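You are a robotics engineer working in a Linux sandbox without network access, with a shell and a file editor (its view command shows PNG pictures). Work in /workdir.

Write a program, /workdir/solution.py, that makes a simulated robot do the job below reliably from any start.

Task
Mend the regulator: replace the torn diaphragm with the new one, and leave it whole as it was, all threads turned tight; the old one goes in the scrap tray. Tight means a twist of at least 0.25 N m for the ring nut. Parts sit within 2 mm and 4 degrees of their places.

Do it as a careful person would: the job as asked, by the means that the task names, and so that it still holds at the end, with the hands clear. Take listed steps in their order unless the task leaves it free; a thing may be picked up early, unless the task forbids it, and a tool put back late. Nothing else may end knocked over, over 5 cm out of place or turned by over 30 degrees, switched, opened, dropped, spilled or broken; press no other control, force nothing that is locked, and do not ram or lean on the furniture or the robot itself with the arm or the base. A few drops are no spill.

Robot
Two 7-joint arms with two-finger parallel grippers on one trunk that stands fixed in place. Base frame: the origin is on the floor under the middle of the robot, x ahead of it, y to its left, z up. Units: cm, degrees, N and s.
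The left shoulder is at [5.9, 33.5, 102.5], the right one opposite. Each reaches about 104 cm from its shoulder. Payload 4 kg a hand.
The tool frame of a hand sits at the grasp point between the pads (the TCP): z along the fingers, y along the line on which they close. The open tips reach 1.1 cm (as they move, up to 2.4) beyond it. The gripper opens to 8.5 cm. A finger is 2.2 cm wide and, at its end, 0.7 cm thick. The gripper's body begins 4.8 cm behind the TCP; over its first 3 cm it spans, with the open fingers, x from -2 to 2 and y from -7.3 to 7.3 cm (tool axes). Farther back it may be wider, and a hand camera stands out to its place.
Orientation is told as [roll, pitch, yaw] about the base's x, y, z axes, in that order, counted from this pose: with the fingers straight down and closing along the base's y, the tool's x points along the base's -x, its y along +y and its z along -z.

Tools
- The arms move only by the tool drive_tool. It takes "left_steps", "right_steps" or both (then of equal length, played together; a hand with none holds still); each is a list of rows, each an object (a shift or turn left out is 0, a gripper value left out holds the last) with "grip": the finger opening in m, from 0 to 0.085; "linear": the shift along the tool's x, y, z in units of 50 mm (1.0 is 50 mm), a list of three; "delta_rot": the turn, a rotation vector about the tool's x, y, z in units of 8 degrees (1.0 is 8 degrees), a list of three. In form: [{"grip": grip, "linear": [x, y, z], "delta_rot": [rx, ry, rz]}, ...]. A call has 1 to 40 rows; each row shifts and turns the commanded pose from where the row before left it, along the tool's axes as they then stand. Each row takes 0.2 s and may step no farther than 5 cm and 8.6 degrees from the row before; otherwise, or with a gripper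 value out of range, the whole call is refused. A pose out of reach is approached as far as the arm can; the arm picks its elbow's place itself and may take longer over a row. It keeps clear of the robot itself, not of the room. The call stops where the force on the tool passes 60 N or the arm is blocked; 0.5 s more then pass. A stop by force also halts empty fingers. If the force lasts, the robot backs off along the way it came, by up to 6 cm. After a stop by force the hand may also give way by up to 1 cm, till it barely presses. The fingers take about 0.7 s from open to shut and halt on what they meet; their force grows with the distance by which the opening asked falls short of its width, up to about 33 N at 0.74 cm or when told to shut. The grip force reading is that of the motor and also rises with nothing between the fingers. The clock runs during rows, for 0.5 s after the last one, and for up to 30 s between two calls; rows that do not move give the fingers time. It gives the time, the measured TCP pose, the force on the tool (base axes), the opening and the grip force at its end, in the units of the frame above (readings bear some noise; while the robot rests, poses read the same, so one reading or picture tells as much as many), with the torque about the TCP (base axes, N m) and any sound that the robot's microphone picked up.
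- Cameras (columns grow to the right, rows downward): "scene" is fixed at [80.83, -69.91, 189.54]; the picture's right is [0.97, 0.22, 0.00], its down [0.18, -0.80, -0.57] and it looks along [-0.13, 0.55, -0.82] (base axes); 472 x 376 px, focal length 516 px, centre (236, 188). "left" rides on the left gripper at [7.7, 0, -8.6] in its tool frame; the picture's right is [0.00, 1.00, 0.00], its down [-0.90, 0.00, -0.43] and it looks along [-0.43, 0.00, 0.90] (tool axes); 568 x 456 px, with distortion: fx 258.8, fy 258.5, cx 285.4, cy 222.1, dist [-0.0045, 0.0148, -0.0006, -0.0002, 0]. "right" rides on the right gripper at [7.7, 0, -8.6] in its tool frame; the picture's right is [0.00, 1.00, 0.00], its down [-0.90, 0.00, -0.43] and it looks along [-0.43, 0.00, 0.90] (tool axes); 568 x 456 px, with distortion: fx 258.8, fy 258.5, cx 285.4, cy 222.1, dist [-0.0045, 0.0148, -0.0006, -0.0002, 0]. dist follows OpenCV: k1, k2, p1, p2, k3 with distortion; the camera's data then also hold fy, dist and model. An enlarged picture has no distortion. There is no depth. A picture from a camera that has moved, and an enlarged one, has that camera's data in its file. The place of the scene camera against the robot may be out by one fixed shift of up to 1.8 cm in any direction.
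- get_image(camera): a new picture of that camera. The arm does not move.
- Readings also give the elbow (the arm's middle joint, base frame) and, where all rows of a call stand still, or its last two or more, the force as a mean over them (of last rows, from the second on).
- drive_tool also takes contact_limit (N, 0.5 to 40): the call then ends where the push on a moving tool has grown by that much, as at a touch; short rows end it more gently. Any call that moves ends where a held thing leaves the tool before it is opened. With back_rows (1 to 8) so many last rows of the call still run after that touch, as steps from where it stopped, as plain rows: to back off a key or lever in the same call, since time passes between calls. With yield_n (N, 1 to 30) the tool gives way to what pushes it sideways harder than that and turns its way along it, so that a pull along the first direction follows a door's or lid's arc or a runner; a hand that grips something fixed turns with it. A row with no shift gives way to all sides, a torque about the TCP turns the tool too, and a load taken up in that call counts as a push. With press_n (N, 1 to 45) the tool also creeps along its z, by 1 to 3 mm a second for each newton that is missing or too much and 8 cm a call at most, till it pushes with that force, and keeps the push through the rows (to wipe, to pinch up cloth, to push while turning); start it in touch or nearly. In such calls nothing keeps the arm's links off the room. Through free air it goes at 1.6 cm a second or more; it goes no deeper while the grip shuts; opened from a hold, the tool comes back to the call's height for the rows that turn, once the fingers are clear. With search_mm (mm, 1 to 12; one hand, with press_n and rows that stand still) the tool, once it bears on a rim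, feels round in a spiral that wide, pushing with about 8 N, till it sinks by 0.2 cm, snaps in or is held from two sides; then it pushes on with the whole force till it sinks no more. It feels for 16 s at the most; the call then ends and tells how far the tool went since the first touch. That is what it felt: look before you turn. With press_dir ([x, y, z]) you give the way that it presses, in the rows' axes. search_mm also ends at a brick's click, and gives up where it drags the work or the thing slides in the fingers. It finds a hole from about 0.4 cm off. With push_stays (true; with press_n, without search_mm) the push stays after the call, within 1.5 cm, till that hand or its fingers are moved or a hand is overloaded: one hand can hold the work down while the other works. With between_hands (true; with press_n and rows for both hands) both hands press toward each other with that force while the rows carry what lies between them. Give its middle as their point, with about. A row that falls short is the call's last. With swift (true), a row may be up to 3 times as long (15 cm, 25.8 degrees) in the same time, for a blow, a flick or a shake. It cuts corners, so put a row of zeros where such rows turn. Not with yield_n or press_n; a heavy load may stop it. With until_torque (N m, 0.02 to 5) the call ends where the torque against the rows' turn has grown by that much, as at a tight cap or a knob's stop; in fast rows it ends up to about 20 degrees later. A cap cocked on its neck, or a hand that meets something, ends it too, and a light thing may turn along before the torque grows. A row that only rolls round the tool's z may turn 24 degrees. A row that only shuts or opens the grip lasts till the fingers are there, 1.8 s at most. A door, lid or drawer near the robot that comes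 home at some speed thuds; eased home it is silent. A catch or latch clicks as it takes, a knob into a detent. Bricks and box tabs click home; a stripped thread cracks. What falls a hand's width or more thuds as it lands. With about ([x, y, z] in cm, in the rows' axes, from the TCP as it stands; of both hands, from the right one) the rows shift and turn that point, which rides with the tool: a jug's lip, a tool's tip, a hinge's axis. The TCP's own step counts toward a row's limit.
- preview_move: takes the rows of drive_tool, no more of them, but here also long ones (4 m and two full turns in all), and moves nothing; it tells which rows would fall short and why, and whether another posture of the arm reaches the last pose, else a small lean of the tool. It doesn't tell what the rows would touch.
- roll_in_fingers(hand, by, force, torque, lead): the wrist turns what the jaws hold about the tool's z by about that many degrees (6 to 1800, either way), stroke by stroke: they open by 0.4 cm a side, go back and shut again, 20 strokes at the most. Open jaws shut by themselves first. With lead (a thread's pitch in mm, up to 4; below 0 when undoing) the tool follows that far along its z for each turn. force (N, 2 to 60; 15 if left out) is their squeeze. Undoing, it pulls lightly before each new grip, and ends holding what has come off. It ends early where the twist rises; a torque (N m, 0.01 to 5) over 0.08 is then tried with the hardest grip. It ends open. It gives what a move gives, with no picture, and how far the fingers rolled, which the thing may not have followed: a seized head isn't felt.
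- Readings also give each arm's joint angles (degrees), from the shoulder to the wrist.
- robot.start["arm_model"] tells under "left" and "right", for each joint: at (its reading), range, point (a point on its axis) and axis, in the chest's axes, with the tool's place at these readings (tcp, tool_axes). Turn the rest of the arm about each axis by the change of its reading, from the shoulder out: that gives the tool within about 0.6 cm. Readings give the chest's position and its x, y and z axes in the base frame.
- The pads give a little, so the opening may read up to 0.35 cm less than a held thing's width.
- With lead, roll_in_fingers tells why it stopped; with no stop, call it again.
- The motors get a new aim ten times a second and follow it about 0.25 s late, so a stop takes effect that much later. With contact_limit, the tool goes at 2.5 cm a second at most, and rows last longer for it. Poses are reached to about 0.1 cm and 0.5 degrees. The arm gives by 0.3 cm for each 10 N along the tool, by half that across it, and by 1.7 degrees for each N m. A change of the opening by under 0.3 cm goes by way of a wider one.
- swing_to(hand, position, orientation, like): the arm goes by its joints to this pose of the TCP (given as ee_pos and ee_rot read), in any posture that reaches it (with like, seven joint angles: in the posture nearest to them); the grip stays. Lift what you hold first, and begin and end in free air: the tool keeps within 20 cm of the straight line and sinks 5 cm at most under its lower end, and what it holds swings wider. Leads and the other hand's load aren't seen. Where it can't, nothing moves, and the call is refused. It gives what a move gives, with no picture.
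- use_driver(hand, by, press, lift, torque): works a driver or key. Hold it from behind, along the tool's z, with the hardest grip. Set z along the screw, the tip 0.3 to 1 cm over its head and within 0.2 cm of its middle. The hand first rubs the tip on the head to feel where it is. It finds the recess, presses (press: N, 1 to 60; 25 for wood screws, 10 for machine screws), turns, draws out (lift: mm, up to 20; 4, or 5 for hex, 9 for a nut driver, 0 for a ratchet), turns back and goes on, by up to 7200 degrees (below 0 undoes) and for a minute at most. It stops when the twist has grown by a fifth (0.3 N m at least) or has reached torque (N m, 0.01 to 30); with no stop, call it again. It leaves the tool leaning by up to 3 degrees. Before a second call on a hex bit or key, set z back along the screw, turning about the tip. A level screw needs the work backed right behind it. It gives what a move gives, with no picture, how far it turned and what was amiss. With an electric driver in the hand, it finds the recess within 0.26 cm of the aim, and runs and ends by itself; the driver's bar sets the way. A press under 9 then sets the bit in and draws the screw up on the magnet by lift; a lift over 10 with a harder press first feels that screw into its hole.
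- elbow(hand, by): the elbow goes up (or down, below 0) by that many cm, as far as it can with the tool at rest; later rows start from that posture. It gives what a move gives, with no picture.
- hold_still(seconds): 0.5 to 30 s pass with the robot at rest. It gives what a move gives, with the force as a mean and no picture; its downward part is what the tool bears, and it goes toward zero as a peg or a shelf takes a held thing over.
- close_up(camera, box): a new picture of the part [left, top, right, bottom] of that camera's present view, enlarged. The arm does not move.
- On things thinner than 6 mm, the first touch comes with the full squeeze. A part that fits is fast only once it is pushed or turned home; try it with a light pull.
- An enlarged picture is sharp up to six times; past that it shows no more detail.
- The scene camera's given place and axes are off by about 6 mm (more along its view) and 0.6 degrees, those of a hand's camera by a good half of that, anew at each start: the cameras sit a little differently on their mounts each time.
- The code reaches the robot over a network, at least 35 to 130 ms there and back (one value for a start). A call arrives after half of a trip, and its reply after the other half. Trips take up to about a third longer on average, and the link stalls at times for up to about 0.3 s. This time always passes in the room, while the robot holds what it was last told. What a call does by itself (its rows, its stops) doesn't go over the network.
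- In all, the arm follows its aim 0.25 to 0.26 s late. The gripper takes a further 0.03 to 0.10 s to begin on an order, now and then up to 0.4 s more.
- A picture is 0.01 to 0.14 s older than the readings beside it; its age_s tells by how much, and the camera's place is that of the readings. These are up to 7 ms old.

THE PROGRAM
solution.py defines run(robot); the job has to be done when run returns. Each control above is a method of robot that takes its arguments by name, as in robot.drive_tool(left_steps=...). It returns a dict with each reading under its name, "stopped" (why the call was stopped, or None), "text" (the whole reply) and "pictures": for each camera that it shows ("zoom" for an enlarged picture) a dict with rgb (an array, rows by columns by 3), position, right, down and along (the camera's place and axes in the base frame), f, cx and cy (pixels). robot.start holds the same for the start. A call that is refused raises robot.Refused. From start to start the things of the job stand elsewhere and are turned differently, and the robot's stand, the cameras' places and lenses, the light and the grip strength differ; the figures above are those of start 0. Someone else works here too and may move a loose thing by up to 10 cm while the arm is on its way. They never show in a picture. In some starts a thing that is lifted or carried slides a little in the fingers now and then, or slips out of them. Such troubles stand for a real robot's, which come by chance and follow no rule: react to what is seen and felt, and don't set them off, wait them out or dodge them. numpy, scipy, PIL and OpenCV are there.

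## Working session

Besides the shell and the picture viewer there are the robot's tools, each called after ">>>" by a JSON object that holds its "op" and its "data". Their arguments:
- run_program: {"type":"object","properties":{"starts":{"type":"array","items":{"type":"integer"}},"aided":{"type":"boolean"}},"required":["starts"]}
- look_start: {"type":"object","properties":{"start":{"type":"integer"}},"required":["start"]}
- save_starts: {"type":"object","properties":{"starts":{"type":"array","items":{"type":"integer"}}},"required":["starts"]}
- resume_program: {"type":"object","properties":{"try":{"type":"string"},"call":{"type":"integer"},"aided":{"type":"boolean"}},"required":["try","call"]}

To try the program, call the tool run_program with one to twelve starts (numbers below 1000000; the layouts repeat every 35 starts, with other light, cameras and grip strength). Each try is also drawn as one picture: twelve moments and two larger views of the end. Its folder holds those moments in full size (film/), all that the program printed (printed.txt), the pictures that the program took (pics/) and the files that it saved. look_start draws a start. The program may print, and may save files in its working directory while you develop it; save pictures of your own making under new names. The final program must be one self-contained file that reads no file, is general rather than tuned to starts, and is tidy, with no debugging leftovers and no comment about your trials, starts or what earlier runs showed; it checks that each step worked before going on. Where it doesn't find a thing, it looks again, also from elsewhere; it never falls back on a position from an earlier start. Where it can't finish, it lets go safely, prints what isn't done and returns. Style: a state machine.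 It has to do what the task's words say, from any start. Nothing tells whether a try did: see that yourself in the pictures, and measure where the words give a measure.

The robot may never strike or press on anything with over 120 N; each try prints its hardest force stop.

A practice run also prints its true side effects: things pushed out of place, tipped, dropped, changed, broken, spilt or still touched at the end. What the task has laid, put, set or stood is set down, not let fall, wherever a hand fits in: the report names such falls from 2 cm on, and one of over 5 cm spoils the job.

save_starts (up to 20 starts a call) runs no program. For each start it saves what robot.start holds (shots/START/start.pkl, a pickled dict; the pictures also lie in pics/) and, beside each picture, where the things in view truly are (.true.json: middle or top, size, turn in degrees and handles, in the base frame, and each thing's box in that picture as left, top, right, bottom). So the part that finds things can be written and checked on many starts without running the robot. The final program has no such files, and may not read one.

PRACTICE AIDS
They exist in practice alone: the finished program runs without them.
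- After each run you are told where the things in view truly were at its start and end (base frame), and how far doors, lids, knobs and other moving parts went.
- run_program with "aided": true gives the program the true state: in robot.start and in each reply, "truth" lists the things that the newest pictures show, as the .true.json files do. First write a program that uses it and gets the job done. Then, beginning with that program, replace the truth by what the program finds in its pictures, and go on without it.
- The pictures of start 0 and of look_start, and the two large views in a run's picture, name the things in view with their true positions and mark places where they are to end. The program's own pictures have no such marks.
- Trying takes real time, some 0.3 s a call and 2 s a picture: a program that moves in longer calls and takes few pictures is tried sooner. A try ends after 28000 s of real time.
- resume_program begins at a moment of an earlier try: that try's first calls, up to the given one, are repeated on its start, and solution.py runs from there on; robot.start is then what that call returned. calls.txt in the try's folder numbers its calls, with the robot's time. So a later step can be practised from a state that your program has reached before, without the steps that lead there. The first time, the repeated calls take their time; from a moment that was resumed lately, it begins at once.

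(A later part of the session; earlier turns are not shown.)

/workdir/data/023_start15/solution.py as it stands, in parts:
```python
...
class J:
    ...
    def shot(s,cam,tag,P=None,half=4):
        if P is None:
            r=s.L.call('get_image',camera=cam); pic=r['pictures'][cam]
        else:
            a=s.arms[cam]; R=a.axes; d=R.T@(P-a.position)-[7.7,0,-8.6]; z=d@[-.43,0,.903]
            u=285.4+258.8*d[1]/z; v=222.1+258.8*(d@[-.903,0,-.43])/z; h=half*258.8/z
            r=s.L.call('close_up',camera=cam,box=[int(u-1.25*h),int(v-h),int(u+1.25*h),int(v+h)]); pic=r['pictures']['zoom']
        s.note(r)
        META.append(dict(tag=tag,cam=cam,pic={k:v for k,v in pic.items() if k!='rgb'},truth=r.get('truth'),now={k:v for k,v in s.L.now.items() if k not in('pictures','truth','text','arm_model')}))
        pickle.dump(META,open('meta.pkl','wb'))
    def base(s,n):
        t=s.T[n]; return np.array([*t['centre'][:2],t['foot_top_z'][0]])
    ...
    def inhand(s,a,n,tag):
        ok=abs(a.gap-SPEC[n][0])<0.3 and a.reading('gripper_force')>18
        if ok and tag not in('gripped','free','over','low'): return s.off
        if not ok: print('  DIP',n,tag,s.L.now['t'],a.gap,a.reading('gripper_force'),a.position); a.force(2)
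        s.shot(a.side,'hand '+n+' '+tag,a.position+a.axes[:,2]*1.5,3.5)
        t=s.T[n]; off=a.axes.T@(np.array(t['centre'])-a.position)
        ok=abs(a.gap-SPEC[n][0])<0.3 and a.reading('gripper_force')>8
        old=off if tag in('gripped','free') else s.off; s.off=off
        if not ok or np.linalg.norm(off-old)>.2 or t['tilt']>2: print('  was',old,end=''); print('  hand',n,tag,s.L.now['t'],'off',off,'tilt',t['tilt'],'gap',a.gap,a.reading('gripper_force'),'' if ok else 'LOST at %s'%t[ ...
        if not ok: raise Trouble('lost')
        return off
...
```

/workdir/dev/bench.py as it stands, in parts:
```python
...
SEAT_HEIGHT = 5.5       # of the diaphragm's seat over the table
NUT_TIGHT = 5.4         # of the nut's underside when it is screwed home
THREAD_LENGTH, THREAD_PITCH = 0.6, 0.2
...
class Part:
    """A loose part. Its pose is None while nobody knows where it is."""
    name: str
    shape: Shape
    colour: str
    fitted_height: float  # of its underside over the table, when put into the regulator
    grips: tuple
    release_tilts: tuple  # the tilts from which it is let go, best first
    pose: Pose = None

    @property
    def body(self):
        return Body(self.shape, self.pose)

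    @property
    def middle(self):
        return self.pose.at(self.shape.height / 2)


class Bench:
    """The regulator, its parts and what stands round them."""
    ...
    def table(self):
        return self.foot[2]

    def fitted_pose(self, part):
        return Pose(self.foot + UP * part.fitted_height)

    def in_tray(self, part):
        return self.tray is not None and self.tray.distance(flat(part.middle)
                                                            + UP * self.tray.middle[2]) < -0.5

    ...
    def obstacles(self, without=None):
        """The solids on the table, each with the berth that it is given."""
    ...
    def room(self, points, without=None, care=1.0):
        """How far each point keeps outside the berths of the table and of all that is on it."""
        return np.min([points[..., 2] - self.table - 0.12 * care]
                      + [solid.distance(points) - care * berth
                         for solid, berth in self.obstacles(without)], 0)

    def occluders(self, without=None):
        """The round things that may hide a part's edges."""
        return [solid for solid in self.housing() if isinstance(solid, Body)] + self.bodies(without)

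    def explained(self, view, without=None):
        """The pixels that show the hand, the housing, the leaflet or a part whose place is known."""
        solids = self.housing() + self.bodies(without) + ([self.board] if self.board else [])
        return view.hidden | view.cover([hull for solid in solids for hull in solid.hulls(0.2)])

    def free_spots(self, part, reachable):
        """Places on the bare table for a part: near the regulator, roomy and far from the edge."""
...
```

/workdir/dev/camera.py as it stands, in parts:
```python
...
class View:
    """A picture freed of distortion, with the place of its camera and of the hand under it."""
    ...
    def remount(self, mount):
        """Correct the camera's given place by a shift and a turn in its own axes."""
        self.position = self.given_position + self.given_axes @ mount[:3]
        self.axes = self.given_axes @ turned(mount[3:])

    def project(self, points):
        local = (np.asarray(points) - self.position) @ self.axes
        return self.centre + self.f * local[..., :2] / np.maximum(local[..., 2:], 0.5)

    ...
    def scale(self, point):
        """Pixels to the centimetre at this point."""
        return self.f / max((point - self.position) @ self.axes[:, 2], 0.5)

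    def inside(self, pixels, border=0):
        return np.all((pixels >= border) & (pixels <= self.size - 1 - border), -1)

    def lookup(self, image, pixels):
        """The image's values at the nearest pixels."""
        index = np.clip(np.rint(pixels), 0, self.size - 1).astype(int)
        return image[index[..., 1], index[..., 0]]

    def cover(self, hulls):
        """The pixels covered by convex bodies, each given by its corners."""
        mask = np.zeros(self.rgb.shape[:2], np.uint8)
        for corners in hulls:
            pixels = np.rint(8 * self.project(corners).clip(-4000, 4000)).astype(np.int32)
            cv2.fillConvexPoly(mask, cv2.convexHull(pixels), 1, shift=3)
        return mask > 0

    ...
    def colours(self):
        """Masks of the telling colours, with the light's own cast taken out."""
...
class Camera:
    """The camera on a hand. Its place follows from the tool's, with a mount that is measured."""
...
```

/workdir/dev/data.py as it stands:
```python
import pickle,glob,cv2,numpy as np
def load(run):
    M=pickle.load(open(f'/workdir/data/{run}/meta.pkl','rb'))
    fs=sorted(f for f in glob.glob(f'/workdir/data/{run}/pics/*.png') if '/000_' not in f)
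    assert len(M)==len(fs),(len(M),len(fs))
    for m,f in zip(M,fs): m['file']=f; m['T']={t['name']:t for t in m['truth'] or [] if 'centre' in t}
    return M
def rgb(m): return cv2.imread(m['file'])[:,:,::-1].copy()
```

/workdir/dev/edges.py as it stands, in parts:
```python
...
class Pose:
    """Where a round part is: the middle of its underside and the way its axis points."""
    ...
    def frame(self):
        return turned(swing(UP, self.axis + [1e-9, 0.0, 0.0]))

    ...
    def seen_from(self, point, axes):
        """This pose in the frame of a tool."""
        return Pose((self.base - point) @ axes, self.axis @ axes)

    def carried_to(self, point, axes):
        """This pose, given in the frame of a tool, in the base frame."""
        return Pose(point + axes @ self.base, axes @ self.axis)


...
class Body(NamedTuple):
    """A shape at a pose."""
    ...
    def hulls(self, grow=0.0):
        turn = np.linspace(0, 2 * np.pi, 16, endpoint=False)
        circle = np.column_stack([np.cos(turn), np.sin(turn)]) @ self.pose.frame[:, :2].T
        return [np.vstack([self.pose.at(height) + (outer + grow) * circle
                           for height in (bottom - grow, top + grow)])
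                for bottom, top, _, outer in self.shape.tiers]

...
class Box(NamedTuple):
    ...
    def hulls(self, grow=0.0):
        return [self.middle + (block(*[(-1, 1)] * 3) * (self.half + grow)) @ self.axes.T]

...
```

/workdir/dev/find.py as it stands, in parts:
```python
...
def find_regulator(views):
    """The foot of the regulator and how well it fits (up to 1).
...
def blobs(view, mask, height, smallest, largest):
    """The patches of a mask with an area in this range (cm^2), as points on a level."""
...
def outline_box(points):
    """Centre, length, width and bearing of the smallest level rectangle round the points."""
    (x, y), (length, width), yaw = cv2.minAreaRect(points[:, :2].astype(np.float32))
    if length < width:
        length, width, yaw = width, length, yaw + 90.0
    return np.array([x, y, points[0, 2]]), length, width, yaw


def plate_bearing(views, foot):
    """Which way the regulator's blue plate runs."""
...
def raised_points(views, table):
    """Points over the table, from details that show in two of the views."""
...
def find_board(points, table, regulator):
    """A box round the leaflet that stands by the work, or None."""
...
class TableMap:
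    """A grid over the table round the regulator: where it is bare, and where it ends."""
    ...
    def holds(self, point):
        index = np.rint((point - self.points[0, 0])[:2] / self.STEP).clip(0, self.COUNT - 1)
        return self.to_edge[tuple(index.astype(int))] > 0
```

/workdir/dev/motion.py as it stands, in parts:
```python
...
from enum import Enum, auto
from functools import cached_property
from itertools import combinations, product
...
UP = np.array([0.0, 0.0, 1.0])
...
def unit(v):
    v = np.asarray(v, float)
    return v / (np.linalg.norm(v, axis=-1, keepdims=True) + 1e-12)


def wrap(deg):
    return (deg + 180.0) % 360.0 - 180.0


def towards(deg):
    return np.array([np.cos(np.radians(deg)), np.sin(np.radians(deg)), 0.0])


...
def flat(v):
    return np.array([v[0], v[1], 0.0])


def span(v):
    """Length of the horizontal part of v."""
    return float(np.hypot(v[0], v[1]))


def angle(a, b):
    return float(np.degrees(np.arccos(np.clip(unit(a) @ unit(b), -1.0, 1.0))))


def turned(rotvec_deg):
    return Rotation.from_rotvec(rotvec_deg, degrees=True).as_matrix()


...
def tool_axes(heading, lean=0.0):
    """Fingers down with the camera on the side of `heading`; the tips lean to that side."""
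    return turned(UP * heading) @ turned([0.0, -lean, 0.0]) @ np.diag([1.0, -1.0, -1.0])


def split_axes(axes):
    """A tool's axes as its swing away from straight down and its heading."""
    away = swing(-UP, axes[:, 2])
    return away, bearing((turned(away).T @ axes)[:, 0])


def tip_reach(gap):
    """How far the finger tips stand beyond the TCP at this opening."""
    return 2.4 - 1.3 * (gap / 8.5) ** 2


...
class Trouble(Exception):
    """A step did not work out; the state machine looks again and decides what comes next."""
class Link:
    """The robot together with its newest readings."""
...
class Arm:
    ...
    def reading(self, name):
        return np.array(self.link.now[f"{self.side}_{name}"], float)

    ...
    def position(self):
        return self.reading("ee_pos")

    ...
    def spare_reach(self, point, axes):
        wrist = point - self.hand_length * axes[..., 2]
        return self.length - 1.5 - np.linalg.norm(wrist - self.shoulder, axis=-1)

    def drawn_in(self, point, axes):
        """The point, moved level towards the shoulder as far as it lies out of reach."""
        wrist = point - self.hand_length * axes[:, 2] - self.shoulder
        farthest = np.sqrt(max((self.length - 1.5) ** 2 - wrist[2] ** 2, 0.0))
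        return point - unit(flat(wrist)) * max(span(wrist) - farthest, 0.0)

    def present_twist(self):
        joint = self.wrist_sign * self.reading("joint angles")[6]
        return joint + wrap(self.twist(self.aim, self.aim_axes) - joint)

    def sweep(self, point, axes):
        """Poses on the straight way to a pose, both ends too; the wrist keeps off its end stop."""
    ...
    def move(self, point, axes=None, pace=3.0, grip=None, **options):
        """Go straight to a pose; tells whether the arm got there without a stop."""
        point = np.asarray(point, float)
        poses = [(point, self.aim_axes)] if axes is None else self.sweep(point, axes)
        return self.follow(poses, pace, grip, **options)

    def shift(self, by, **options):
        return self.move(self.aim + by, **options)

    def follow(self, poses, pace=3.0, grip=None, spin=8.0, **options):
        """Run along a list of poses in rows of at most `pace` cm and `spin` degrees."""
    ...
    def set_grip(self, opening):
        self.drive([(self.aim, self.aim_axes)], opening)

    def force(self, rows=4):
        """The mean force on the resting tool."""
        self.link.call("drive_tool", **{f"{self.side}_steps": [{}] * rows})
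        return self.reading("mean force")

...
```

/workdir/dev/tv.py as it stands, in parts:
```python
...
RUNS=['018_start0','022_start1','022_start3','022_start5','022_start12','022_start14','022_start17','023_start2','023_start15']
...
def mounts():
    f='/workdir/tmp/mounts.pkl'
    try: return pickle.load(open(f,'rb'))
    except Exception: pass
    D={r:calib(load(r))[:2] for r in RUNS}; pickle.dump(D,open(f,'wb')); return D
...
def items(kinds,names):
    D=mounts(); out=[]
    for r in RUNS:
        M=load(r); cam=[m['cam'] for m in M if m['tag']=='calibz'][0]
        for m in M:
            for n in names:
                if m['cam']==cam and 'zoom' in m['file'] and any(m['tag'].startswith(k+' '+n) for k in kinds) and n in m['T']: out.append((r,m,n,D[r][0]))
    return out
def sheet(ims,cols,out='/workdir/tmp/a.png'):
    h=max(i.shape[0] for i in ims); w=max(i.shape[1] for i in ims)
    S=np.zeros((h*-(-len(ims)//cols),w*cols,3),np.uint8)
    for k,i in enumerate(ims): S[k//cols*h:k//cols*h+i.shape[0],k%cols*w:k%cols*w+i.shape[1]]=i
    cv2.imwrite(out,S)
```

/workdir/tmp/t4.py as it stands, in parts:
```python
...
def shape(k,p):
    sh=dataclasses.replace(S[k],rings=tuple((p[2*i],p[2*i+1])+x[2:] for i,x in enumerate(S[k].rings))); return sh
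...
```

```bash
cd /workdir && cat > dev/hand.py <<'E'


# ---------------------------------------------------------------- a hand at work

LEANS = (-30.0, 72.0)   # how far the tool may lean with a part in it
FINGER_PLAY = 1.6       # how much wider than a part the fingers open round it
OPEN = 8.5


def hand_spheres(gap):
    """The fingers, the gripper's body, its camera and the wrist as (x, y, z, radius)."""
    tip, half = tip_reach(gap), gap / 2
    side = [(x, half + y, tip - z, 0.0) for x in (-1.1, 0.0, 1.1)
            for y, z in ((0.05, 0.0), (0.7, 0.0), (0.05, 1.2), (1.5, 1.2), (0.05, 2.4), (1.9, 2.4))]
    side += [(0.0, half + 1.3, tip - 4.4, 1.5), (0.0, 5.3, -6.4, 2.2), (0.0, 1.8, -7.0, 2.2),
             (8.2, 3.5, -9.8, 2.4)]
    middle = [(8.2, 0.0, -9.8, 2.4), (0.0, 0.0, -9.8, 4.0)]
    middle += [(0.0, 0.0, -z, 5.0) for z in (14.0, 19.0, 25.0, 31.0)]
    return np.vstack([side, np.multiply(side, [1, -1, 1, 1]), middle])


class Grasp(NamedTuple):
    """Where the tool goes to take a part: its offset from the part's base, and its axes."""
    part: Part
    width: float
    offset: np.ndarray
    axes: np.ndarray

    @property
    def point(self):
        return self.part.pose.base + self.offset

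    @property
    def hold(self):
        return Hold(self.part, self.width, self.part.pose.seen_from(self.point, self.axes))


@dataclass
class Hold:
    """A part between the fingers, with its pose in the tool's frame."""
    part: Part
    width: float
    pose: Pose

    @property
    def slant(self):
        """The lean of the tool at which the part is upright."""
        return float(np.degrees(np.arctan2(self.pose.axis[0], -self.pose.axis[2])))

    @property
    def skin(self):
        """Points all over the part, in the tool's frame."""
        along = self.pose.at(np.linspace(0.0, self.part.shape.height, 3)[:, None])
        return np.vstack([*Body(self.part.shape, self.pose).hulls(), along])

    def tool_point(self, goal, axes):
        """Where the tool is when the part's lowest point is at the goal's height, right over it."""
        middle = axes @ self.pose.at(self.part.shape.height / 2)
        return goal - flat(middle) - UP * (self.skin @ axes[2]).min()


class Hand(Arm):
    """An arm with its gripper and camera, moving among the things on the bench."""

    def __init__(self, link, side, bench):
        super().__init__(link, side)
        self.bench, self.camera = bench, Camera(link, self)
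        self.start_height = self.position[2]
        self.hold = None

    # ------------------------------------------------------------ planning

    def room(self, poses, gap, hold=None, care=1.0, bulk_only=False):
        """For each pose of the tool, how far the hand keeps off everything."""
        spheres = hand_spheres(gap)
        if bulk_only:
            spheres = spheres[spheres[:, 3] > 0]
        points = np.array([point + spheres[:, :3] @ axes.T for point, axes in poses])
        return (self.bench.room(points, hold and hold.part, care) - spheres[:, 3]).min(1)

    def workable(self, poses, hold, care):
        """At which poses the hand can open and shut round the part, back off and lift it."""
        points, axes = (np.array(column) for column in zip(*poses))
        behind = list(zip(points - 3.0 * axes[..., 2], axes))
        good = np.minimum(self.spare_reach(points, axes), self.spare_reach(points + UP * 7.0, axes)) > 0
        for stage, gap in ((poses, hold.width), (poses, hold.width + FINGER_PLAY),
                           (behind, hold.width + FINGER_PLAY)):
            if good.any():
                good &= self.room(stage, gap, hold, care) > 0
        return [pose for pose, fine in zip(poses, good) if fine and abs(self.twist(*pose)) < 135]

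    def grasps(self, part, slant, care):
        """The ways to take a part with the tool at this slant to its axis, the deepest first."""
        found = []
        for grip, (rise, back) in product(part.grips, ((0, 0), (0.3, 0), (0, 0.3), (0.3, 0.3),
                                                       (0.6, 0), (0, 0.6))):
            poses = []
            for turn in range(0, 360, 15):
                axes = part.pose.frame @ tool_axes(turn, slant)
                depth = grip.depth - back - tip_reach(grip.width)
                poses.append((part.pose.at(grip.height + rise) + depth * axes[:, 2], axes))
            hold = Hold(part, grip.width, part.pose.seen_from(*poses[0]))
            spheres = hand_spheres(grip.width)
            if np.min(Body(part.shape, hold.pose).distance(spheres[:, :3]) - spheres[:, 3]) < 0.07:
                continue
            poses = self.workable(poses, hold, care)
            if poses:
                room = np.minimum(self.room(poses, OPEN, hold, bulk_only=True), 2.5)
                cost = [abs(self.twist(*pose)) / 60 + angle(pose[1][:, 2], -UP) / 10 for pose in poses]
                point, axes = poses[np.argmin(cost - room)]
                found.append(Grasp(part, grip.width, point - part.pose.base, axes))
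        return found

    def set_down_pose(self, hold, heading, goals, tilt, care):
        """The first goal at which the part can be let go with this tilt, and the tool's axes."""
        lean = hold.slant - tilt
        if not LEANS[0] <= lean <= LEANS[1]:
            return None
        for goal in goals:
            turns = sorted(range(-180, 180, 15), key=abs)
            poses = [(hold.tool_point(goal, axes), axes)
                     for axes in (tool_axes(heading + turn, lean) for turn in turns)]
            poses = self.workable(poses, hold, care)
            if poses:
                return goal, poses[0][1]
        return None

    # ------------------------------------------------------------ moving

    def go(self, poses, pace=3.0, grip=None, **options):
        """Follow the poses; a load that stirs in the fingers is checked, and carried on."""
        for _ in range(5):
            arrived = self.follow(poses, pace, grip, **options)
            stirred = "left the tool" in (self.link.now["stopped"] or "")
            self.check_hold()
            if arrived or not stirred:
                return arrived
            nearest = np.argmin([np.linalg.norm(point - self.aim) + angle(axes[:, 0], self.aim_axes[:, 0]) / 8
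                                 for point, axes in poses])
            poses = poses[min(nearest + 1, len(poses) - 1):]
        return False

    def travel(self, point, axes, grip=None):
        """Go to a pose by the lowest way that keeps clear of everything."""
        way = self.sweep(point, axes)
        for level in min(self.aim[2], point[2]) + np.arange(0.0, 40.0, 0.5):
            lifts = np.linspace(max(level - self.aim[2], 0.0), max(level - point[2], 0.0), len(way))
            over = [(self.drawn_in(p + UP * lift, a), a) for (p, a), lift in zip(way, lifts)]
            room = min(self.room(over, gap, self.hold).min() for gap in {self.gap, grip or self.gap})
            if self.hold:
                skin = self.hold.skin
                points = np.array([p + skin @ a.T for p, a in over])
                room = min(room, self.bench.room(points, self.hold.part).min())
            if room > 0.7:
                break
        else:
            raise Trouble("no clear way")
        paces = (1.0, 1.5, 1.0) if self.hold else (2.5, 3.0, 2.0)
        for leg, pace, opening in zip((over[:1], over[1:], [(point, axes)]), paces, (None, grip, None)):
            needed = leg[-1] is over[-1] or np.linalg.norm(leg[-1][0] - self.aim) > 0.02
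            if needed and not self.go(leg, pace, opening):
                raise Trouble("the arm did not get there")

    def stand_off(self, point, axes):
        """Bring the open hand as near to a pose as is clear and within reach."""
        for lift in np.arange(0.0, 30.0):
            pose = self.drawn_in(point + UP * lift, axes), axes
            if self.room([pose], OPEN)[0] > 1.0:
                break
        self.travel(*pose, grip=OPEN)

    def look_at(self, point, twist, lean, distance):
        """Have the point in view, this far beyond the open fingers."""
        axes = tool_axes(self.azimuth(point) + twist, lean)
        self.stand_off(point - distance * axes[:, 2], axes)

    def look_down_on(self, point, heading, height):
        """Have the camera straight over the point."""
        poses = [(point + UP * height - axes @ self.camera.offset, axes)
                 for axes in (tool_axes(heading + turn, 15.0) for turn in range(0, 360, 30))]
        poses = [pose for pose in poses if abs(self.twist(*pose)) < 135]
        cost = [max(-self.spare_reach(*pose), 0.0) + abs(wrap(split_axes(pose[1])[1] - heading)) / 180
                for pose in poses]
        self.stand_off(*poses[np.argmin(cost - np.minimum(self.room(poses, OPEN), 1.0))])

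    def withdraw(self):
        """Open the fingers a little, if they are round something, and back away."""
        width = self.hold.width if self.hold else self.gap
        self.hold, self.in_free_air = None, True
        if width < OPEN - FINGER_PLAY:
            self.set_grip(width + FINGER_PLAY)
        self.move(self.drawn_in(self.aim - 4.5 * self.aim_axes[:, 2], self.aim_axes), pace=1.5)

    def park(self):
        """Go up and out of the way, in front of the own shoulder."""
        point = flat(self.shoulder) + [32.0, 0.0, self.start_height + 3.0]
        axes = tool_axes(np.copysign(90.0, self.present_twist()))
        self.move(self.drawn_in(flat(self.aim) + UP * point[2], self.aim_axes))
        self.move(point, axes)

    # ------------------------------------------------------------ holding

    def grips(self, width):
        return abs(self.gap - width) < 0.35 and self.reading("gripper_force") > 8.0

    def check_hold(self):
        if self.hold and not self.grips(self.hold.width):
            self.force()
            if not self.grips(self.hold.width):
                part = self.hold.part
                self.bench.lose(part, self.held_pose().base)
                self.withdraw()
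                raise Trouble(f"the {part.name} is not in the fingers")

    def held_pose(self):
        return self.hold.pose.carried_to(self.position, self.axes)

    def take(self, grasp):
        """Close in on a part from the pose behind it, and grip it."""
        behind = grasp.point - 3.0 * grasp.axes[:, 2]
        if not (self.move(behind, grasp.axes, pace=2.0, grip=grasp.width + FINGER_PLAY)
                and self.move(grasp.point, pace=0.8, contact_limit=8.0)):
            self.bench.lose(grasp.part, grasp.part.pose.base)
            self.withdraw()
            raise Trouble(f"the fingers met something on the way to the {grasp.part.name}")
        self.hold = Hold(grasp.part, grasp.width, grasp.part.pose.seen_from(self.aim, self.aim_axes))
        self.set_grip(0.0)
        self.check_hold()
        self.bench.lift_out(grasp.part)

    def measure_hold(self):
        """See how the part sits in the fingers: it may have slid."""
        part, guess = self.hold.part, self.held_pose()
        if part is self.bench.spring:  # its coils look alike at any height
            return
        view = self.camera.close(guess.at(part.shape.height / 2), 3.5)
        shifts = [0.08 * unit(flat(self.axes[:, 0])), 0.03 * self.axes[:, 1], 0.4 * UP]
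        pose, agreement = fit_shape([view], part.shape, guess, shifts,
                                    others=self.bench.occluders(part))
        if agreement > 0.45:
            self.hold.pose = pose.seen_from(self.position, self.axes)

    def lower(self, height, overshoot=0.5):
        """Lower the part till it touches; gives how far over `height` that is."""
        def over():
            return self.position[2] + (self.hold.skin @ self.axes[2]).min() - height
        self.in_free_air = False
        if self.go([(self.aim - UP * (over() + overshoot), self.aim_axes)], 0.3, contact_limit=3.5):
            raise Trouble(f"the {self.hold.part.name} found nothing to rest on")
        return over()

    def set_down(self, goal, axes):
        """Carry the part over a goal on the table or in the tray and let it go there."""
        hold = self.hold
        self.travel(hold.tool_point(goal + UP * 1.5, axes), axes)
        if self.lower(goal[2], 1.2) > 1.3:
            raise Trouble(f"something is in the way of the {hold.part.name}")
        pose = self.held_pose()
        hold.part.pose = Pose(flat(pose.base) + UP * goal[2]) if pose.tilt < 60 else pose
        self.withdraw()

    def insert(self, axes, slack):
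        """Carry the part over the regulator, feel it into its place and let it go."""
        part = self.hold.part
        goal = self.bench.fitted_pose(part).base
        ready = flat(goal) + UP * (self.bench.top() + 0.9)
        self.travel(self.hold.tool_point(ready, axes), axes)
        self.measure_hold()
        centre = self.hold.tool_point(ready, axes)
        self.go([(centre, axes)], 0.5)
        probes = (radius * towards(turn) for radius in (0.12, 0.25) for turn in range(0, 360, 60))
        for attempt in range(16):
            short = self.lower(goal[2])
            if short > slack and attempt % 4 == 0:
                self.measure_hold()
                short = self.held_pose().base[2] - goal[2] if part is not self.bench.spring else short
            if short < slack:
                self.bench.put_in(part)
                self.withdraw()
                return
            self.go([(flat(self.aim) + UP * (self.position[2] - 0.15), axes)])
            push = flat(self.force())
            if attempt < 6 and span(push) > 0.3:
                self.shift(0.06 * unit(push) + 0.1 * UP)
            else:
                self.shift(0.45 * UP)
                self.move(flat(centre + next(probes, 0.0)) + UP * self.aim[2])
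        raise Trouble(f"the {part.name} does not go in")

    def roll(self, degrees, rise=0.0, spin=8.0, **options):
        """Turn the upright tool about its own axis, anticlockwise from above."""
        shares = np.linspace(0.0, 1.0, int(abs(degrees) // 20) + 2)[1:]
        return self.follow([(self.aim + UP * rise * share, turned(UP * degrees * share) @ self.aim_axes)
                            for share in shares], spin=spin, **options)
E
python3 - <<'E'
p='/workdir/dev/bench.py'; s=open(p).read()
s=s.replace('''    pose: Pose = None
''','''    pose: Pose = None
    last_seen: np.ndarray = None
''')
s=s.replace('''    def in_tray(self, part):''','''    def put_in(self, part):
        part.pose = self.fitted_pose(part)
        self.stack.append(part)

    def lift_out(self, part):
        if part in self.stack:
            self.stack.remove(part)
        part.pose = None

    def lose(self, part, point):
        self.lift_out(part)
        part.last_seen = point

    def top(self):
        """The height of the regulator with the parts that are in it."""
        return max([self.table + SEAT_HEIGHT + NECK.height]
                   + [part.pose.base[2] + part.shape.height for part in self.stack])

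    def stands_free(self, part):
        """Whether the part is upright on the table, with nothing right beside it."""
        if part.pose.tilt > 4.0 or abs(part.pose.base[2] - self.table) > 0.3:
            return False
        rim = part.body.hulls()[0] + UP * 0.3
        return all(solid.distance(rim).min() > 0.3 for solid, _ in self.obstacles(part))

    def in_tray(self, part):''')
s=s.replace('''        return np.min([points[..., 2] - self.table - 0.12 * care]
''','''        return np.min([points[..., 2] - self.table - 0.12 * care]
''')
open(p,'w').write(s)
E
cat > dev/job.py <<'E'


# ---------------------------------------------------------------- the job

LEVEL = np.eye(3)[:2]
SLANTS = (*range(0, 50, 5), *range(50, 170, 10))
ROUND = ((0, 30, 14), (-65, -10, 6), (-130, 0, 12), (0, 0, 5), (65, 0, 6), (130, 0, 12), (90, 25, 6))
STROKE = 280.0       # degrees that the wrist turns the nut with one grip
TIGHT_TWIST = 0.3    # N m; a little over what is asked
TRIES_PER_STEP = 6


class State(Enum):
    SURVEY = auto()
    SEARCH = auto()
    FIND_TRAY = auto()
    UNSCREW = auto()
    LAY_ASIDE = auto()
    SCRAP = auto()
    FIT = auto()
    TIGHTEN = auto()
    CHECK = auto()
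    DONE = auto()


class Job:
    """The state machine. After each state the next is chosen from what is then known."""

    def __init__(self, robot):
        self.link, self.bench = Link(robot), Bench()
        self.hands = [Hand(self.link, side, self.bench) for side in ("left", "right")]
        self.hand = None
        self.tight = self.jammed = self.checked = False

    def run(self):
        tries = Counter()
        while (step := self.next_step())[0] is not State.DONE:
            state, part = step
            tries[step] += 1
            if tries[step] > TRIES_PER_STEP:
                break
            try:
                getattr(self, state.name.lower())(*([part] if part else []))
            except Trouble as trouble:
                print(f"{state.name}: {trouble}")
        self.finish()

    def next_step(self):
        """The next state, and the part that it deals with."""
        bench, stack = self.bench, self.bench.stack
        if bench.map is None:
            return State.SURVEY, None
        if self.hand.hold:
            return State.LAY_ASIDE, self.hand.hold.part
        for part in bench.parts:
            if part.pose is None:
                return State.SEARCH, part
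        if bench.tray is None:
            return State.FIND_TRAY, None
        for part in bench.whole:
            if part not in stack and not bench.stands_free(part):
                return State.LAY_ASIDE, part
        if bench.old not in stack and not bench.in_tray(bench.old):
            return State.SCRAP, None
        if self.jammed or stack != bench.whole[:len(stack)]:
            if stack[-1] is bench.nut:
                return State.UNSCREW, None
            return (State.SCRAP, None) if stack[-1] is bench.old else (State.LAY_ASIDE, stack[-1])
        if stack != bench.whole:
            return State.FIT, bench.whole[len(stack)]
        if not self.tight:
            return State.TIGHTEN, None
        return (State.DONE if self.checked else State.CHECK), None

    def finish(self):
        """Let go safely, take the hand away and tell what is left undone."""
        bench, hand = self.bench, self.hand
        try:
            if hand and hand.hold:
                hand.go([(flat(hand.aim) + UP * bench.table, hand.aim_axes)], 0.5, contact_limit=3.5)
                hand.withdraw()
            if hand:
                hand.park()
        except Trouble as trouble:
            print(trouble)
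        undone = [f"the {part.name} is not in its place" for part in bench.whole
                  if part not in bench.stack]
        if not (bench.old.pose and bench.in_tray(bench.old)):
            undone.append("the torn diaphragm is not in the scrap tray")
        if not self.tight:
            undone.append("the ring nut is not tightened")
        if not (undone or self.checked):
            undone.append("the last look did not confirm the work")
        print("Not done: " + "; ".join(undone) if undone else "The regulator is mended.")

    # ------------------------------------------------------------ hands

    def nearest_hand(self, point):
        return min(self.hands, key=lambda hand: span(point - hand.shoulder))

    def use(self, hand):
        """Work with this hand from now on; the other one keeps out of the way."""
        if hand is not self.hand:
            for each in self.hands:
                each.aim, each.aim_axes = each.position, each.axes
                if each is not hand:
                    each.park()
            hand.aim, hand.aim_axes = hand.position, hand.axes
            self.hand = hand
        if self.bench.map and not hand.camera.measured:
            part = self.bench.bonnet if self.bench.bonnet.pose else self.bench.nut
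            self.measure_mount(part.shape, part.pose, 0.05, self.bench.occluders(part))
        return hand

    def measure_mount(self, shape, pose, play, others=()):
        """Look at a round thing from all sides; that gives its pose and the camera's mount."""
        hand, close, wide = self.hand, [], []
        for twist, lean, distance in ROUND:
            hand.look_at(pose.at(shape.height), twist, lean, distance)
            close.append(hand.camera.close(pose.at(0.7 * shape.height), 3.5 + play))
            if distance > 10:
                wide.append(hand.camera.wide())
            if len(close) == 2 and play > 0.3:
                pose, play = fit_shape(close, shape, pose, play * np.eye(3))[0], 0.3
        pose, agreement = fit_shape(close, shape, pose, play * np.eye(3), others=others,
                                    mount=hand.camera.mount)
        if agreement < 0.55:
            hand.camera.mount[:] = 0.0
            raise Trouble("the close views do not agree")
        hand.camera.measured = True
        for view in wide:
            view.remount(hand.camera.mount)
        return pose, wide

    def plan(self, part, goals, tilts):
        """A hand and a grasp with which the part can be taken and let go at one of the goals."""
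        grasps = cache(lambda hand, slant, care: hand.grasps(part, slant, care))
        choices = sorted(product(self.hands, SLANTS),
                         key=lambda choice: choice[1] + 12 * (choice[0] is not self.hand))
        for care, tilt, (hand, slant) in product((1.0, 0.3), tilts, choices):
            if LEANS[0] <= slant - tilt <= LEANS[1]:
                for grasp in grasps(hand, slant, care):
                    if hand.set_down_pose(grasp.hold, 0.0, goals, tilt, care):
                        return hand, grasp
        raise Trouble(f"there is no way to move the {part.name}")

    def drop(self, goals, tilts):
        """The goal and the tool's axes for the part in the hand; it is turned no more than need be."""
        heading = split_axes(self.hand.aim_axes)[1]
        for care, tilt in product((1.0, 0.3, -0.5), tilts):
            found = self.hand.set_down_pose(self.hand.hold, heading, goals, tilt, care)
            if found:
                return found
        raise Trouble(f"there is no way to set the {self.hand.hold.part.name} down")

    def fetch(self, part, goals, tilts):
        """Take a part, after a look from close by that shows it to be still there."""
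        hand, grasp = self.plan(part, goals, tilts)
        self.use(hand)
        standing = part not in self.bench.stack and part.pose.tilt < 4.0
        behind = grasp.point - 7.0 * grasp.axes[:, 2], grasp.axes
        if standing and part is self.bench.spring:
            hand.look_down_on(part.middle, split_axes(grasp.axes)[1], 14.0)
        else:
            hand.stand_off(*behind)
        if standing:
            self.sight(part)
            if part is self.bench.spring:
                hand.stand_off(*behind)
        hand.take(grasp)

    # ------------------------------------------------------------ looking

    def sight(self, part, shifts=0.6 * LEVEL, turns=()):
        """Measure a part where it is thought to be; if it is not there, it counts as lost."""
        view = self.hand.camera.close(part.middle, part.shape.radius + 2.0)
        pose, agreement = fit_shape([view], part.shape, part.pose, shifts, turns,
                                    self.bench.occluders(part))
        if agreement < 0.5:
            self.bench.lose(part, part.pose.base)
            raise Trouble(f"the {part.name} is not where it was")
        part.pose = pose

    def scene(self):
        return View(self.link.call("get_image", camera="scene")["pictures"]["scene"])

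    def look_over(self, point, height):
        """Two wide views of a place, from left and right, with the TCP at this height."""
        hand, views = self.use(self.nearest_hand(point)), []
        azimuth = hand.azimuth(point)
        for side in (-1, 1):
            axes = tool_axes(azimuth - 12.0 * side, 25.0)
            over = flat(point) + 9.0 * side * towards(azimuth + 90.0) - 7.0 * towards(azimuth)
            hand.stand_off(over + UP * height, axes)
            views.append(hand.camera.wide())
        return views

    def look_outs(self):
        """Points that cover the space in front of both arms."""
        return [flat(hand.shoulder) + 55.0 * towards(turn) + UP * np.mean(TABLE_HEIGHTS)
                for turn in (0.0, -35.0, 35.0) for hand in self.hands]

    # ------------------------------------------------------------ states

    def survey(self):
        """Find the regulator, the leaflet, the tray and the new diaphragm; map the table."""
        bench = self.bench
        guess, score = find_regulator([self.scene()])
        for hint in ([guess] if score > 0.5 else []) + self.look_outs():
            bench.foot = hint
            height = max(self.hands[0].start_height, hint[2] + BOARD_HEIGHT + 5.0)
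            views = self.look_over(hint, height)
            foot, score = find_regulator(views)
            if score > 0.55 and span(foot - hint) > 12.0:
                views = self.look_over(foot, height)
                foot, score = find_regulator(views)
            if score > 0.55:
                break
        else:
            raise Trouble("the regulator is nowhere to be seen")
        bench.foot, bench.board = foot, find_board(raised_points(views, foot[2]), foot[2], foot)
        self.use(self.nearest_hand(foot))
        nut, wide = self.measure_mount(WHOLE_TOP, Pose(foot + UP * NUT_TIGHT), 1.2)
        for view in views:
            view.remount(self.hand.camera.mount)
        views += wide
        bench.foot = foot = nut.base - UP * NUT_TIGHT
        bench.board = find_board(raised_points(views, foot[2]), foot[2], foot) or bench.board
        bench.yaw, bench.map = plate_bearing(views, foot), TableMap(views, foot)
        for part in (bench.old, bench.spring, bench.bonnet, bench.nut):
            bench.put_in(part)
        bench.nut.pose = nut
        self.note_tray(views)
        bench.new.last_seen = foot
        points = bench.stray_points(bench.new, views)
        if points:
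            bench.new.pose = Pose(flat(points[0]) + UP * bench.table)

    def note_tray(self, views):
        """Take the tray's place from the view that shows it best; tells whether one does."""
        held = self.hand.hold and Body(self.hand.hold.part.shape, self.hand.held_pose())
        found = []
        for view in views:
            unknown = self.bench.explained(view) | view.cover(held.hulls(0.4) if held else [])
            fit, tray = find_tray(view, self.bench.table, unknown)
            if fit > 0.8:
                corners = view.project(tray.hulls()[0])
                found.append((fit + np.mean(view.inside(corners) & ~view.lookup(unknown, corners)), tray))
        self.bench.tray = max(found, key=lambda item: item[0], default=(0.0, None))[1]
        return bool(found)

    def find_tray(self):
        """Look for the tray where the scene camera shows it, then all round the regulator."""
        bench, scene = self.bench, self.scene()
        fit, tray = find_tray(scene, bench.table, scene.hidden)
        for point in ([tray.middle] if fit > 0.6 else []) + bench.surroundings():
            if self.note_tray(self.look_over(point, bench.table + 20.0)):
                return
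        raise Trouble("the scrap tray is nowhere to be seen")

    def search(self, part):
        raise Trouble("no search yet")

    def grip_nut(self, height, twist):
        """Bring the open hand round the nut, with the wrist at this twist, and grip it."""
        hand, nut = self.hand, self.bench.nut
        grip = nut.grips[0]
        point = self.bench.foot + UP * (height + grip.height - grip.depth + tip_reach(grip.width))
        axes = tool_axes(hand.azimuth(point) + twist)
        if span(hand.aim - point) < 0.5 and hand.aim[2] < point[2] + 1.5:
            hand.set_grip(grip.width + FINGER_PLAY)
            hand.in_free_air = True
            hand.roll(twist - hand.present_twist(), spin=22.0)
        else:
            hand.travel(point + UP * 6.0, axes, grip=grip.width + FINGER_PLAY)
        if hand.move(point, axes, pace=0.8, contact_limit=8.0):
            hand.in_free_air = False
            hand.set_grip(0.0)
        if not hand.grips(grip.width):
            self.bench.lose(nut, point)
            hand.withdraw()
            raise Trouble("the fingers did not find the ring nut")
        nut.pose = Pose(self.bench.foot + UP * height)
        return Hold(nut, grip.width, nut.pose.seen_from(hand.aim, hand.aim_axes))

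    def unscrew(self):
        """Turn the nut off stroke by stroke, with a light pull that shows when it is free."""
        bench, nut = self.bench, self.bench.nut
        hand = self.use(self.nearest_hand(bench.foot))
        self.tight = self.jammed = False
        height = nut.pose.base[2] - bench.table
        for _ in range(7):
            hold = self.grip_nut(height, -STROKE / 2)
            hand.shift(UP * 0.1)
            hand.roll(STROKE, 0.3)
            hand.shift(UP * 0.25)
            pull = -hand.force()[2]
            if pull < 3.0 and hand.grips(hold.width) and height + 0.4 > nut.fitted_height:
                hand.hold, hand.in_free_air = hold, True
                bench.lift_out(nut)
                return
            hand.move(flat(hand.aim) + UP * hand.position[2])
            height = min(height + THREAD_PITCH * STROKE / 360.0, nut.fitted_height - 0.1)
        hand.withdraw()
        raise Trouble("the ring nut does not come off")

    def lay_aside(self, part):
        """Stand a part on a free spot of the table; one that has tumbled is turned up on the way."""
        bench = self.bench
        main = self.nearest_hand(bench.foot)
        spots = bench.free_spots(part, lambda points: main.spare_reach(points + UP * 14.0, tool_axes(0.0)) > 0)
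        if not self.hand.hold:
            self.fetch(part, spots, part.release_tilts)
        self.hand.set_down(*self.drop(spots, part.release_tilts))
        self.confirm(part)

    def confirm(self, part, shifts=0.6 * LEVEL, turns=()):
        """Look whether a part that was just let go is where it should be."""
        hand = self.hand
        if part is self.bench.spring:
            hand.look_down_on(part.middle, split_axes(hand.aim_axes)[1], 14.0)
        else:
            hand.stand_off(hand.aim - 2.5 * hand.aim_axes[:, 2], hand.aim_axes)
        self.sight(part, shifts, turns)

    def scrap(self):
        """Set the torn diaphragm down in the tray, wherever the tray is on arrival."""
        bench, part = self.bench, self.bench.old

        def floor():
            return [flat(bench.tray.middle) + UP * (bench.table + TRAY_FLOOR)]
        self.fetch(part, floor(), part.release_tilts)
        hand = self.hand
        for _ in range(3):
            goal, axes = self.drop(floor(), part.release_tilts)
            hand.travel(hand.hold.tool_point(goal + UP * 5.0, axes), axes)
            if not self.note_tray([hand.camera.wide()]):
                hand.travel(hand.drawn_in(hand.aim - 12.0 * axes[:, 2], axes), axes)
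                if not self.note_tray([hand.camera.wide()]):
                    raise Trouble("the scrap tray is not where it was")
            if span(floor()[0] - goal) < 1.5:
                break
        hand.set_down(*self.drop(floor(), part.release_tilts))
        self.confirm(part)

    def fit(self, part):
        """Put the next part into the regulator and see that it sits right."""
        bench = self.bench
        goal = bench.fitted_pose(part)
        self.fetch(part, [goal.base], [0])
        self.hand.insert(self.drop([goal.base], [0])[1], 1.1 if part is bench.spring else 0.3)
        if part is bench.spring:
            self.confirm(part, 0.1 * LEVEL)
        else:
            self.confirm(part, np.diag([0.03, 0.03, 0.3]), 2.0 * LEVEL)
        if np.linalg.norm(part.pose.base - goal.base) > 0.35 or part.pose.tilt > 4.0:
            bench.lose(part, goal.base)
            raise Trouble(f"the {part.name} does not sit right")
        part.pose = goal

    def tighten(self):
        """Screw the nut down till the twist rises, then turn it tight."""
        bench, nut = self.bench, self.bench.nut
        hand = self.use(self.nearest_hand(bench.foot))
        height = nut.pose.base[2] - bench.table
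        for stroke in range(7):
            self.grip_nut(height, STROKE / 2)
            if stroke == 0:
                hand.shift(-UP * 0.1)
            hand.roll(-STROKE, -THREAD_PITCH * STROKE / 360.0, until_torque=TIGHT_TWIST)
            height = max(height - THREAD_PITCH * (STROKE / 2 - hand.present_twist()) / 360.0, NUT_TIGHT)
            if "torque grew" in (self.link.now["stopped"] or ""):
                hand.roll(-25.0, spin=3.0)
                self.tight = True
                break
        nut.pose = Pose(bench.foot + UP * height)
        hand.withdraw()
        self.confirm(nut, np.diag([0.03, 0.03, 0.3]))
        if not self.tight or nut.pose.base[2] > bench.table + NUT_TIGHT + 0.25:
            self.tight, self.jammed = False, True
            raise Trouble("the ring nut did not screw home")

    def check(self):
        """A last look at the regulator and at the tray."""
        self.checked = True


def run(robot):
    Job(robot).run()
E
python3 - <<'E'
p='/workdir/dev/bench.py'; s=open(p).read()
s+='''
    def surroundings(self):
        """Points on the table round the regulator, the nearest first."""
        points = [self.foot + radius * towards(self.yaw + turn)
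                  for radius, step in ((18.0, 90), (36.0, 45)) for turn in range(0, 360, step)]
        return [self.foot] + [point for point in points if self.map.holds(point)
                              and not (self.board and self.board.distance(point) < 2.0)]

    def stray_points(self, part, views):
        """Where something of the part's colour shows that is not accounted for, the likeliest first."""
        seen = []
        for view in views:
            mask = view.colours[part.colour] & ~self.explained(view, part)
            seen += [outline_box(points)[0] for points in blobs(view, mask, self.table + 0.5, 2.0, 45.0)]
        seen = [point for point in seen if self.map.holds(point)]
        seen.sort(key=lambda point: span(point - part.last_seen) / 100.0
                  - sum(span(point - other) < 2.0 for other in list(seen)))
        return seen
'''
open(p,'w').write(s)
p='/workdir/dev/motion.py'; s=open(p).read()
s=s.replace('from functools import cached_property','from functools import cache, cached_property')
open(p,'w').write(s)
E
cat > dev/probe.py <<'E'


# ---- development probe (not part of the final program)
import pickle, time, traceback
np.set_printoptions(precision=2, suppress=True, linewidth=200)
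META=[]; TRUTH={}; JOB=[None]; TAG=['']
NAMES={'new diaphragm':'diaphragm'}
def _true(part):
    t=TRUTH.get(NAMES.get(part.name,part.name)); return t
_call=Link.call
def call(self,control,**k):
    r=_call(self,control,**k)
    for t in r.get('truth') or []:
        if 'centre' in t: TRUTH[t['name']]=t
    if control in('get_image','close_up'):
        pic=list(r['pictures'].values())[0]; J=JOB[0]; b=J.bench
        META.append(dict(tag=TAG[0],cam=k['camera'],pic={a:v for a,v in pic.items() if a!='rgb'},truth=r.get('truth'),
            mount=J.hand.camera.mount.copy() if J.hand else None,
            bench=dict(foot=b.foot,yaw=b.yaw,tray=b.tray and tuple(b.tray),board=b.board and tuple(b.board),poses={p.name:p.pose and (p.pose.base,p.pose.axis) for p in b.parts},stack=[p.name for p in b.stack]),
            now={a:v for a,v in self.now.items() if a not in('pictures','truth','text','arm_model')}))
        pickle.dump(META,open('meta.pkl','wb'))
    elif control=='drive_tool':
        x=[l for l in r['text'].split('\n') if not l.startswith(('left_','right_','t:','chest','left joints','right joints')) and 'times; it has' not in l and 'as much as was asked' not in l and 'torque grew' not in l]
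        if x: print('   !',r.get('t'),[l[:110] for l in x])
    return r
Link.call=call
_fit=fit_shape
def fit_shape(views,shape,guess,shifts,turns=(),others=(),mount=None):
    p,q=_fit(views,shape,guess,shifts,turns,others,mount)
    n={NUT:'ring nut',BONNET:'bonnet',SPRING:'spring',DISC:'diaphragm',TORN:'torn diaphragm',WHOLE_TOP:'ring nut'}.get(shape); t=TRUTH.get(n)
    e='' if not t or t['tilt']>3 else 'err %s'%(p.base-[*t['centre'][:2],t['foot_top_z'][0]])
    if VERBOSE or q<.6: print('    fit#%d'%len(META),n,len(views),'q %.2f'%q,'d',p.base-guess.base,'tilt %.1f'%p.tilt,e,'' if mount is None else mount)
    return p,q
_lower=Hand.lower
def lower(self,h,*a):
    r=_lower(self,h,*a)
    if VERBOSE or abs(r)>.3: print('    lower %.2f'%r)
    return r
Hand.lower=lower
_next=Job.next_step
def next_step(self):
    s=_next(self); TAG[0]=s[0].name+' '+(s[1].name if s[1] else '')
    print('%.0f'%self.link.now['t'],TAG[0],end='\n' if VERBOSE else '; '); return s
Job.next_step=next_step
_drop=Job.drop
def drop(self,g,t):
    r=_drop(self,g,t)
    if VERBOSE: print('    drop',self.hand.side,r[0],'slant %.0f lean %.0f twist %.0f'%(self.hand.hold.slant,angle(r[1][:,2],-UP),self.hand.twist(*r)))
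    return r
Job.drop=drop
VERBOSE=True
def run(robot):
    JOB[0]=Job(robot); t=time.process_time()
    try: JOB[0].run()
    except Exception: print(traceback.format_exc()[-1500:])
    print('cpu %.0f'%(time.process_time()-t))
E
cat > build.sh <<'E'
#!/bin/bash
# usage: build.sh [extra dev files...]
cd /workdir; cat dev/{motion,camera,edges,shapes,find,bench,hand,job}.py "$@" > solution.py; python3 -m py_compile solution.py && wc -l solution.py; rm -rf __pycache__
E
chmod +x build.sh; ./build.sh dev/probe.py; python3 -m pyflakes solution.py 2>&1 | head
```

```text
1747 solution.py
python3.13: No module named pyflakes
```

```bash
cd /workdir && python3 - <<'E'
p='/workdir/dev/bench.py'; s=open(p).read()
s=s.replace('''        seen.sort(key=lambda point: span(point - part.last_seen) / 100.0
                  - sum(span(point - other) < 2.0 for other in list(seen)))
        return seen
''','''        return sorted(seen, key=lambda point: span(point - part.last_seen) / 100.0
                      - sum(span(point - other) < 2.0 for other in seen))
''')
open(p,'w').write(s)
E
./build.sh dev/probe.py; wc -l dev/*.py
```

```text
1746 solution.py
   184 dev/aided1.py
   197 dev/aided2.py
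   168 dev/bench.py
   147 dev/camera.py
     8 dev/data.py
    21 dev/e1.py
    38 dev/e2.py
   231 dev/edges.py
   215 dev/find.py
   294 dev/hand.py
   389 dev/job.py
    56 dev/lib0.py
   226 dev/motion.py
    56 dev/probe.py
    20 dev/shapes.py
    57 dev/tv.py
  2307 total
```

>>> {"op": "run_program", "data": {"starts": [1], "aided": true}}

```text
start 1: the program ran to its end; ended at 158 s after 81 calls; force stops 0; side effects: none; picture: runs/024_start1/film.png
truly, at the start (base frame, cm): diaphragm middle [61.1, 32.2, 75.1], turned -88.0 degrees; bonnet middle [47.0, 44.0, 82.3], turned 0.0 degrees; ring nut middle [47.0, 44.0, 80.2], turned 0.0 degrees; scrap tray top [70.6, 49.5, 74.4], turned 21.0 degrees; regulator leaflet middle [62.0, 72.3, 87.3], turned 14.0 degrees; scrap tray middle [70.6, 49.5, 75.2], turned 21.0 degrees
truly, at the end (base frame, cm): diaphragm middle [61.1, 32.2, 75.1], turned -88.0 degrees; bonnet middle [47.0, 44.0, 82.3], turned 5.0 degrees; ring nut middle [46.0, 33.1, 74.8], turned 9.0 degrees; scrap tray top [70.6, 49.5, 74.4], turned 21.0 degrees
0 SURVEY 
    fit#6 ring nut 2 q 0.62 d [ 0.06  0.13 -1.09] tilt 0.0 err [-0.1   0.24 -0.4 ] 
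    fit#13 ring nut 7 q 0.78 d [ 0.1  -0.24  0.37] tilt 0.0 err [ 0.    0.   -0.03] [ 0.06  0.04 -0.3   0.25  0.4  -0.17]
35 UNSCREW 
124 LAY_ASIDE ring nut
    drop left [46.   33.   73.97] slant -0 lean 0 twist 125
    lower 0.11
    fit#14 ring nut 1 q 0.93 d [-0.03  0.08  0.  ] tilt 0.0 err [-0.01  0.03 -0.03] 
138 LAY_ASIDE bonnet
    drop left [49.   53.   73.97] slant -0 lean 0 twist -10
   ! 149.9 ['stopped in row 2 (left hand): the held thing left the tool; the commanded pose is now the measured one']
LAY_ASIDE: the bonnet is not in the fingers
153 SEARCH bonnet
SEARCH: no search yet
153 SEARCH bonnet
SEARCH: no search yet
153 SEARCH bonnet
SEARCH: no search yet
153 SEARCH bonnet
SEARCH: no search yet
153 SEARCH bonnet
SEARCH: no search yet
153 SEARCH bonnet
SEARCH: no search yet
153 SEARCH bonnet
Not done: the new diaphragm is not in its place; the bonnet is not in its place; the ring nut is not in its place; the torn diaphragm is not in the scrap tray; the ring nut is not tightened
cpu 7
```

```bash
cd /workdir && cat > tmp/t9.py <<'E'
MORE=['find','bench']; exec(open('/workdir/dev/tv.py').read())
D=mounts(); ims=[]
def grey_mask(v,scale):
    disk=lambda cm:cv2.getStructuringElement(cv2.MORPH_ELLIPSE,(int(cm*scale)|1,)*2)
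    vivid=cv2.dilate(cv2.morphologyEx((~v.colours['grey']).astype(np.uint8),cv2.MORPH_OPEN,disk(.25)),disk(.6))>0
    light=cv2.GaussianBlur(v.rgb.astype(np.float32).mean(2),(0,0),.04*scale+.3)
    back=cv2.morphologyEx(light,cv2.MORPH_CLOSE,np.ones((int(5.5*scale)|1,)*2))
    m=((light<.72*back)&~vivid&~v.hidden).astype(np.uint8)
    m2=cv2.morphologyEx(cv2.morphologyEx(m,cv2.MORPH_CLOSE,disk(.7)),cv2.MORPH_OPEN,disk(.8))
    return m,m2
for r in RUNS[:8]:
    M=load(r)
    for m in [m for m in M if m['tag'] in('look spring','look bonnet','after torn diaphragm','after spring')][:3]:
        n='torn diaphragm' if 'torn' in m['tag'] else 'spring'
        if n not in m['T']: continue
        v=view(m,D[r][0]); c=np.array(m['T'][n]['centre']); sc=v.scale(c)
        a,b=grey_mask(v,sc); im=v.rgb[:,:,::-1].copy(); cs,_=cv2.findContours(b,cv2.RETR_LIST,cv2.CHAIN_APPROX_NONE); cv2.drawContours(im,cs,-1,(0,255,0),1)
        ims.append(cv2.resize(im,None,fx=.65,fy=.65,interpolation=cv2.INTER_AREA))
sheet(ims[:20],5)
E
export OMP_NUM_THREADS=1; python3 tmp/t9.py
```

```text
(no output)
```

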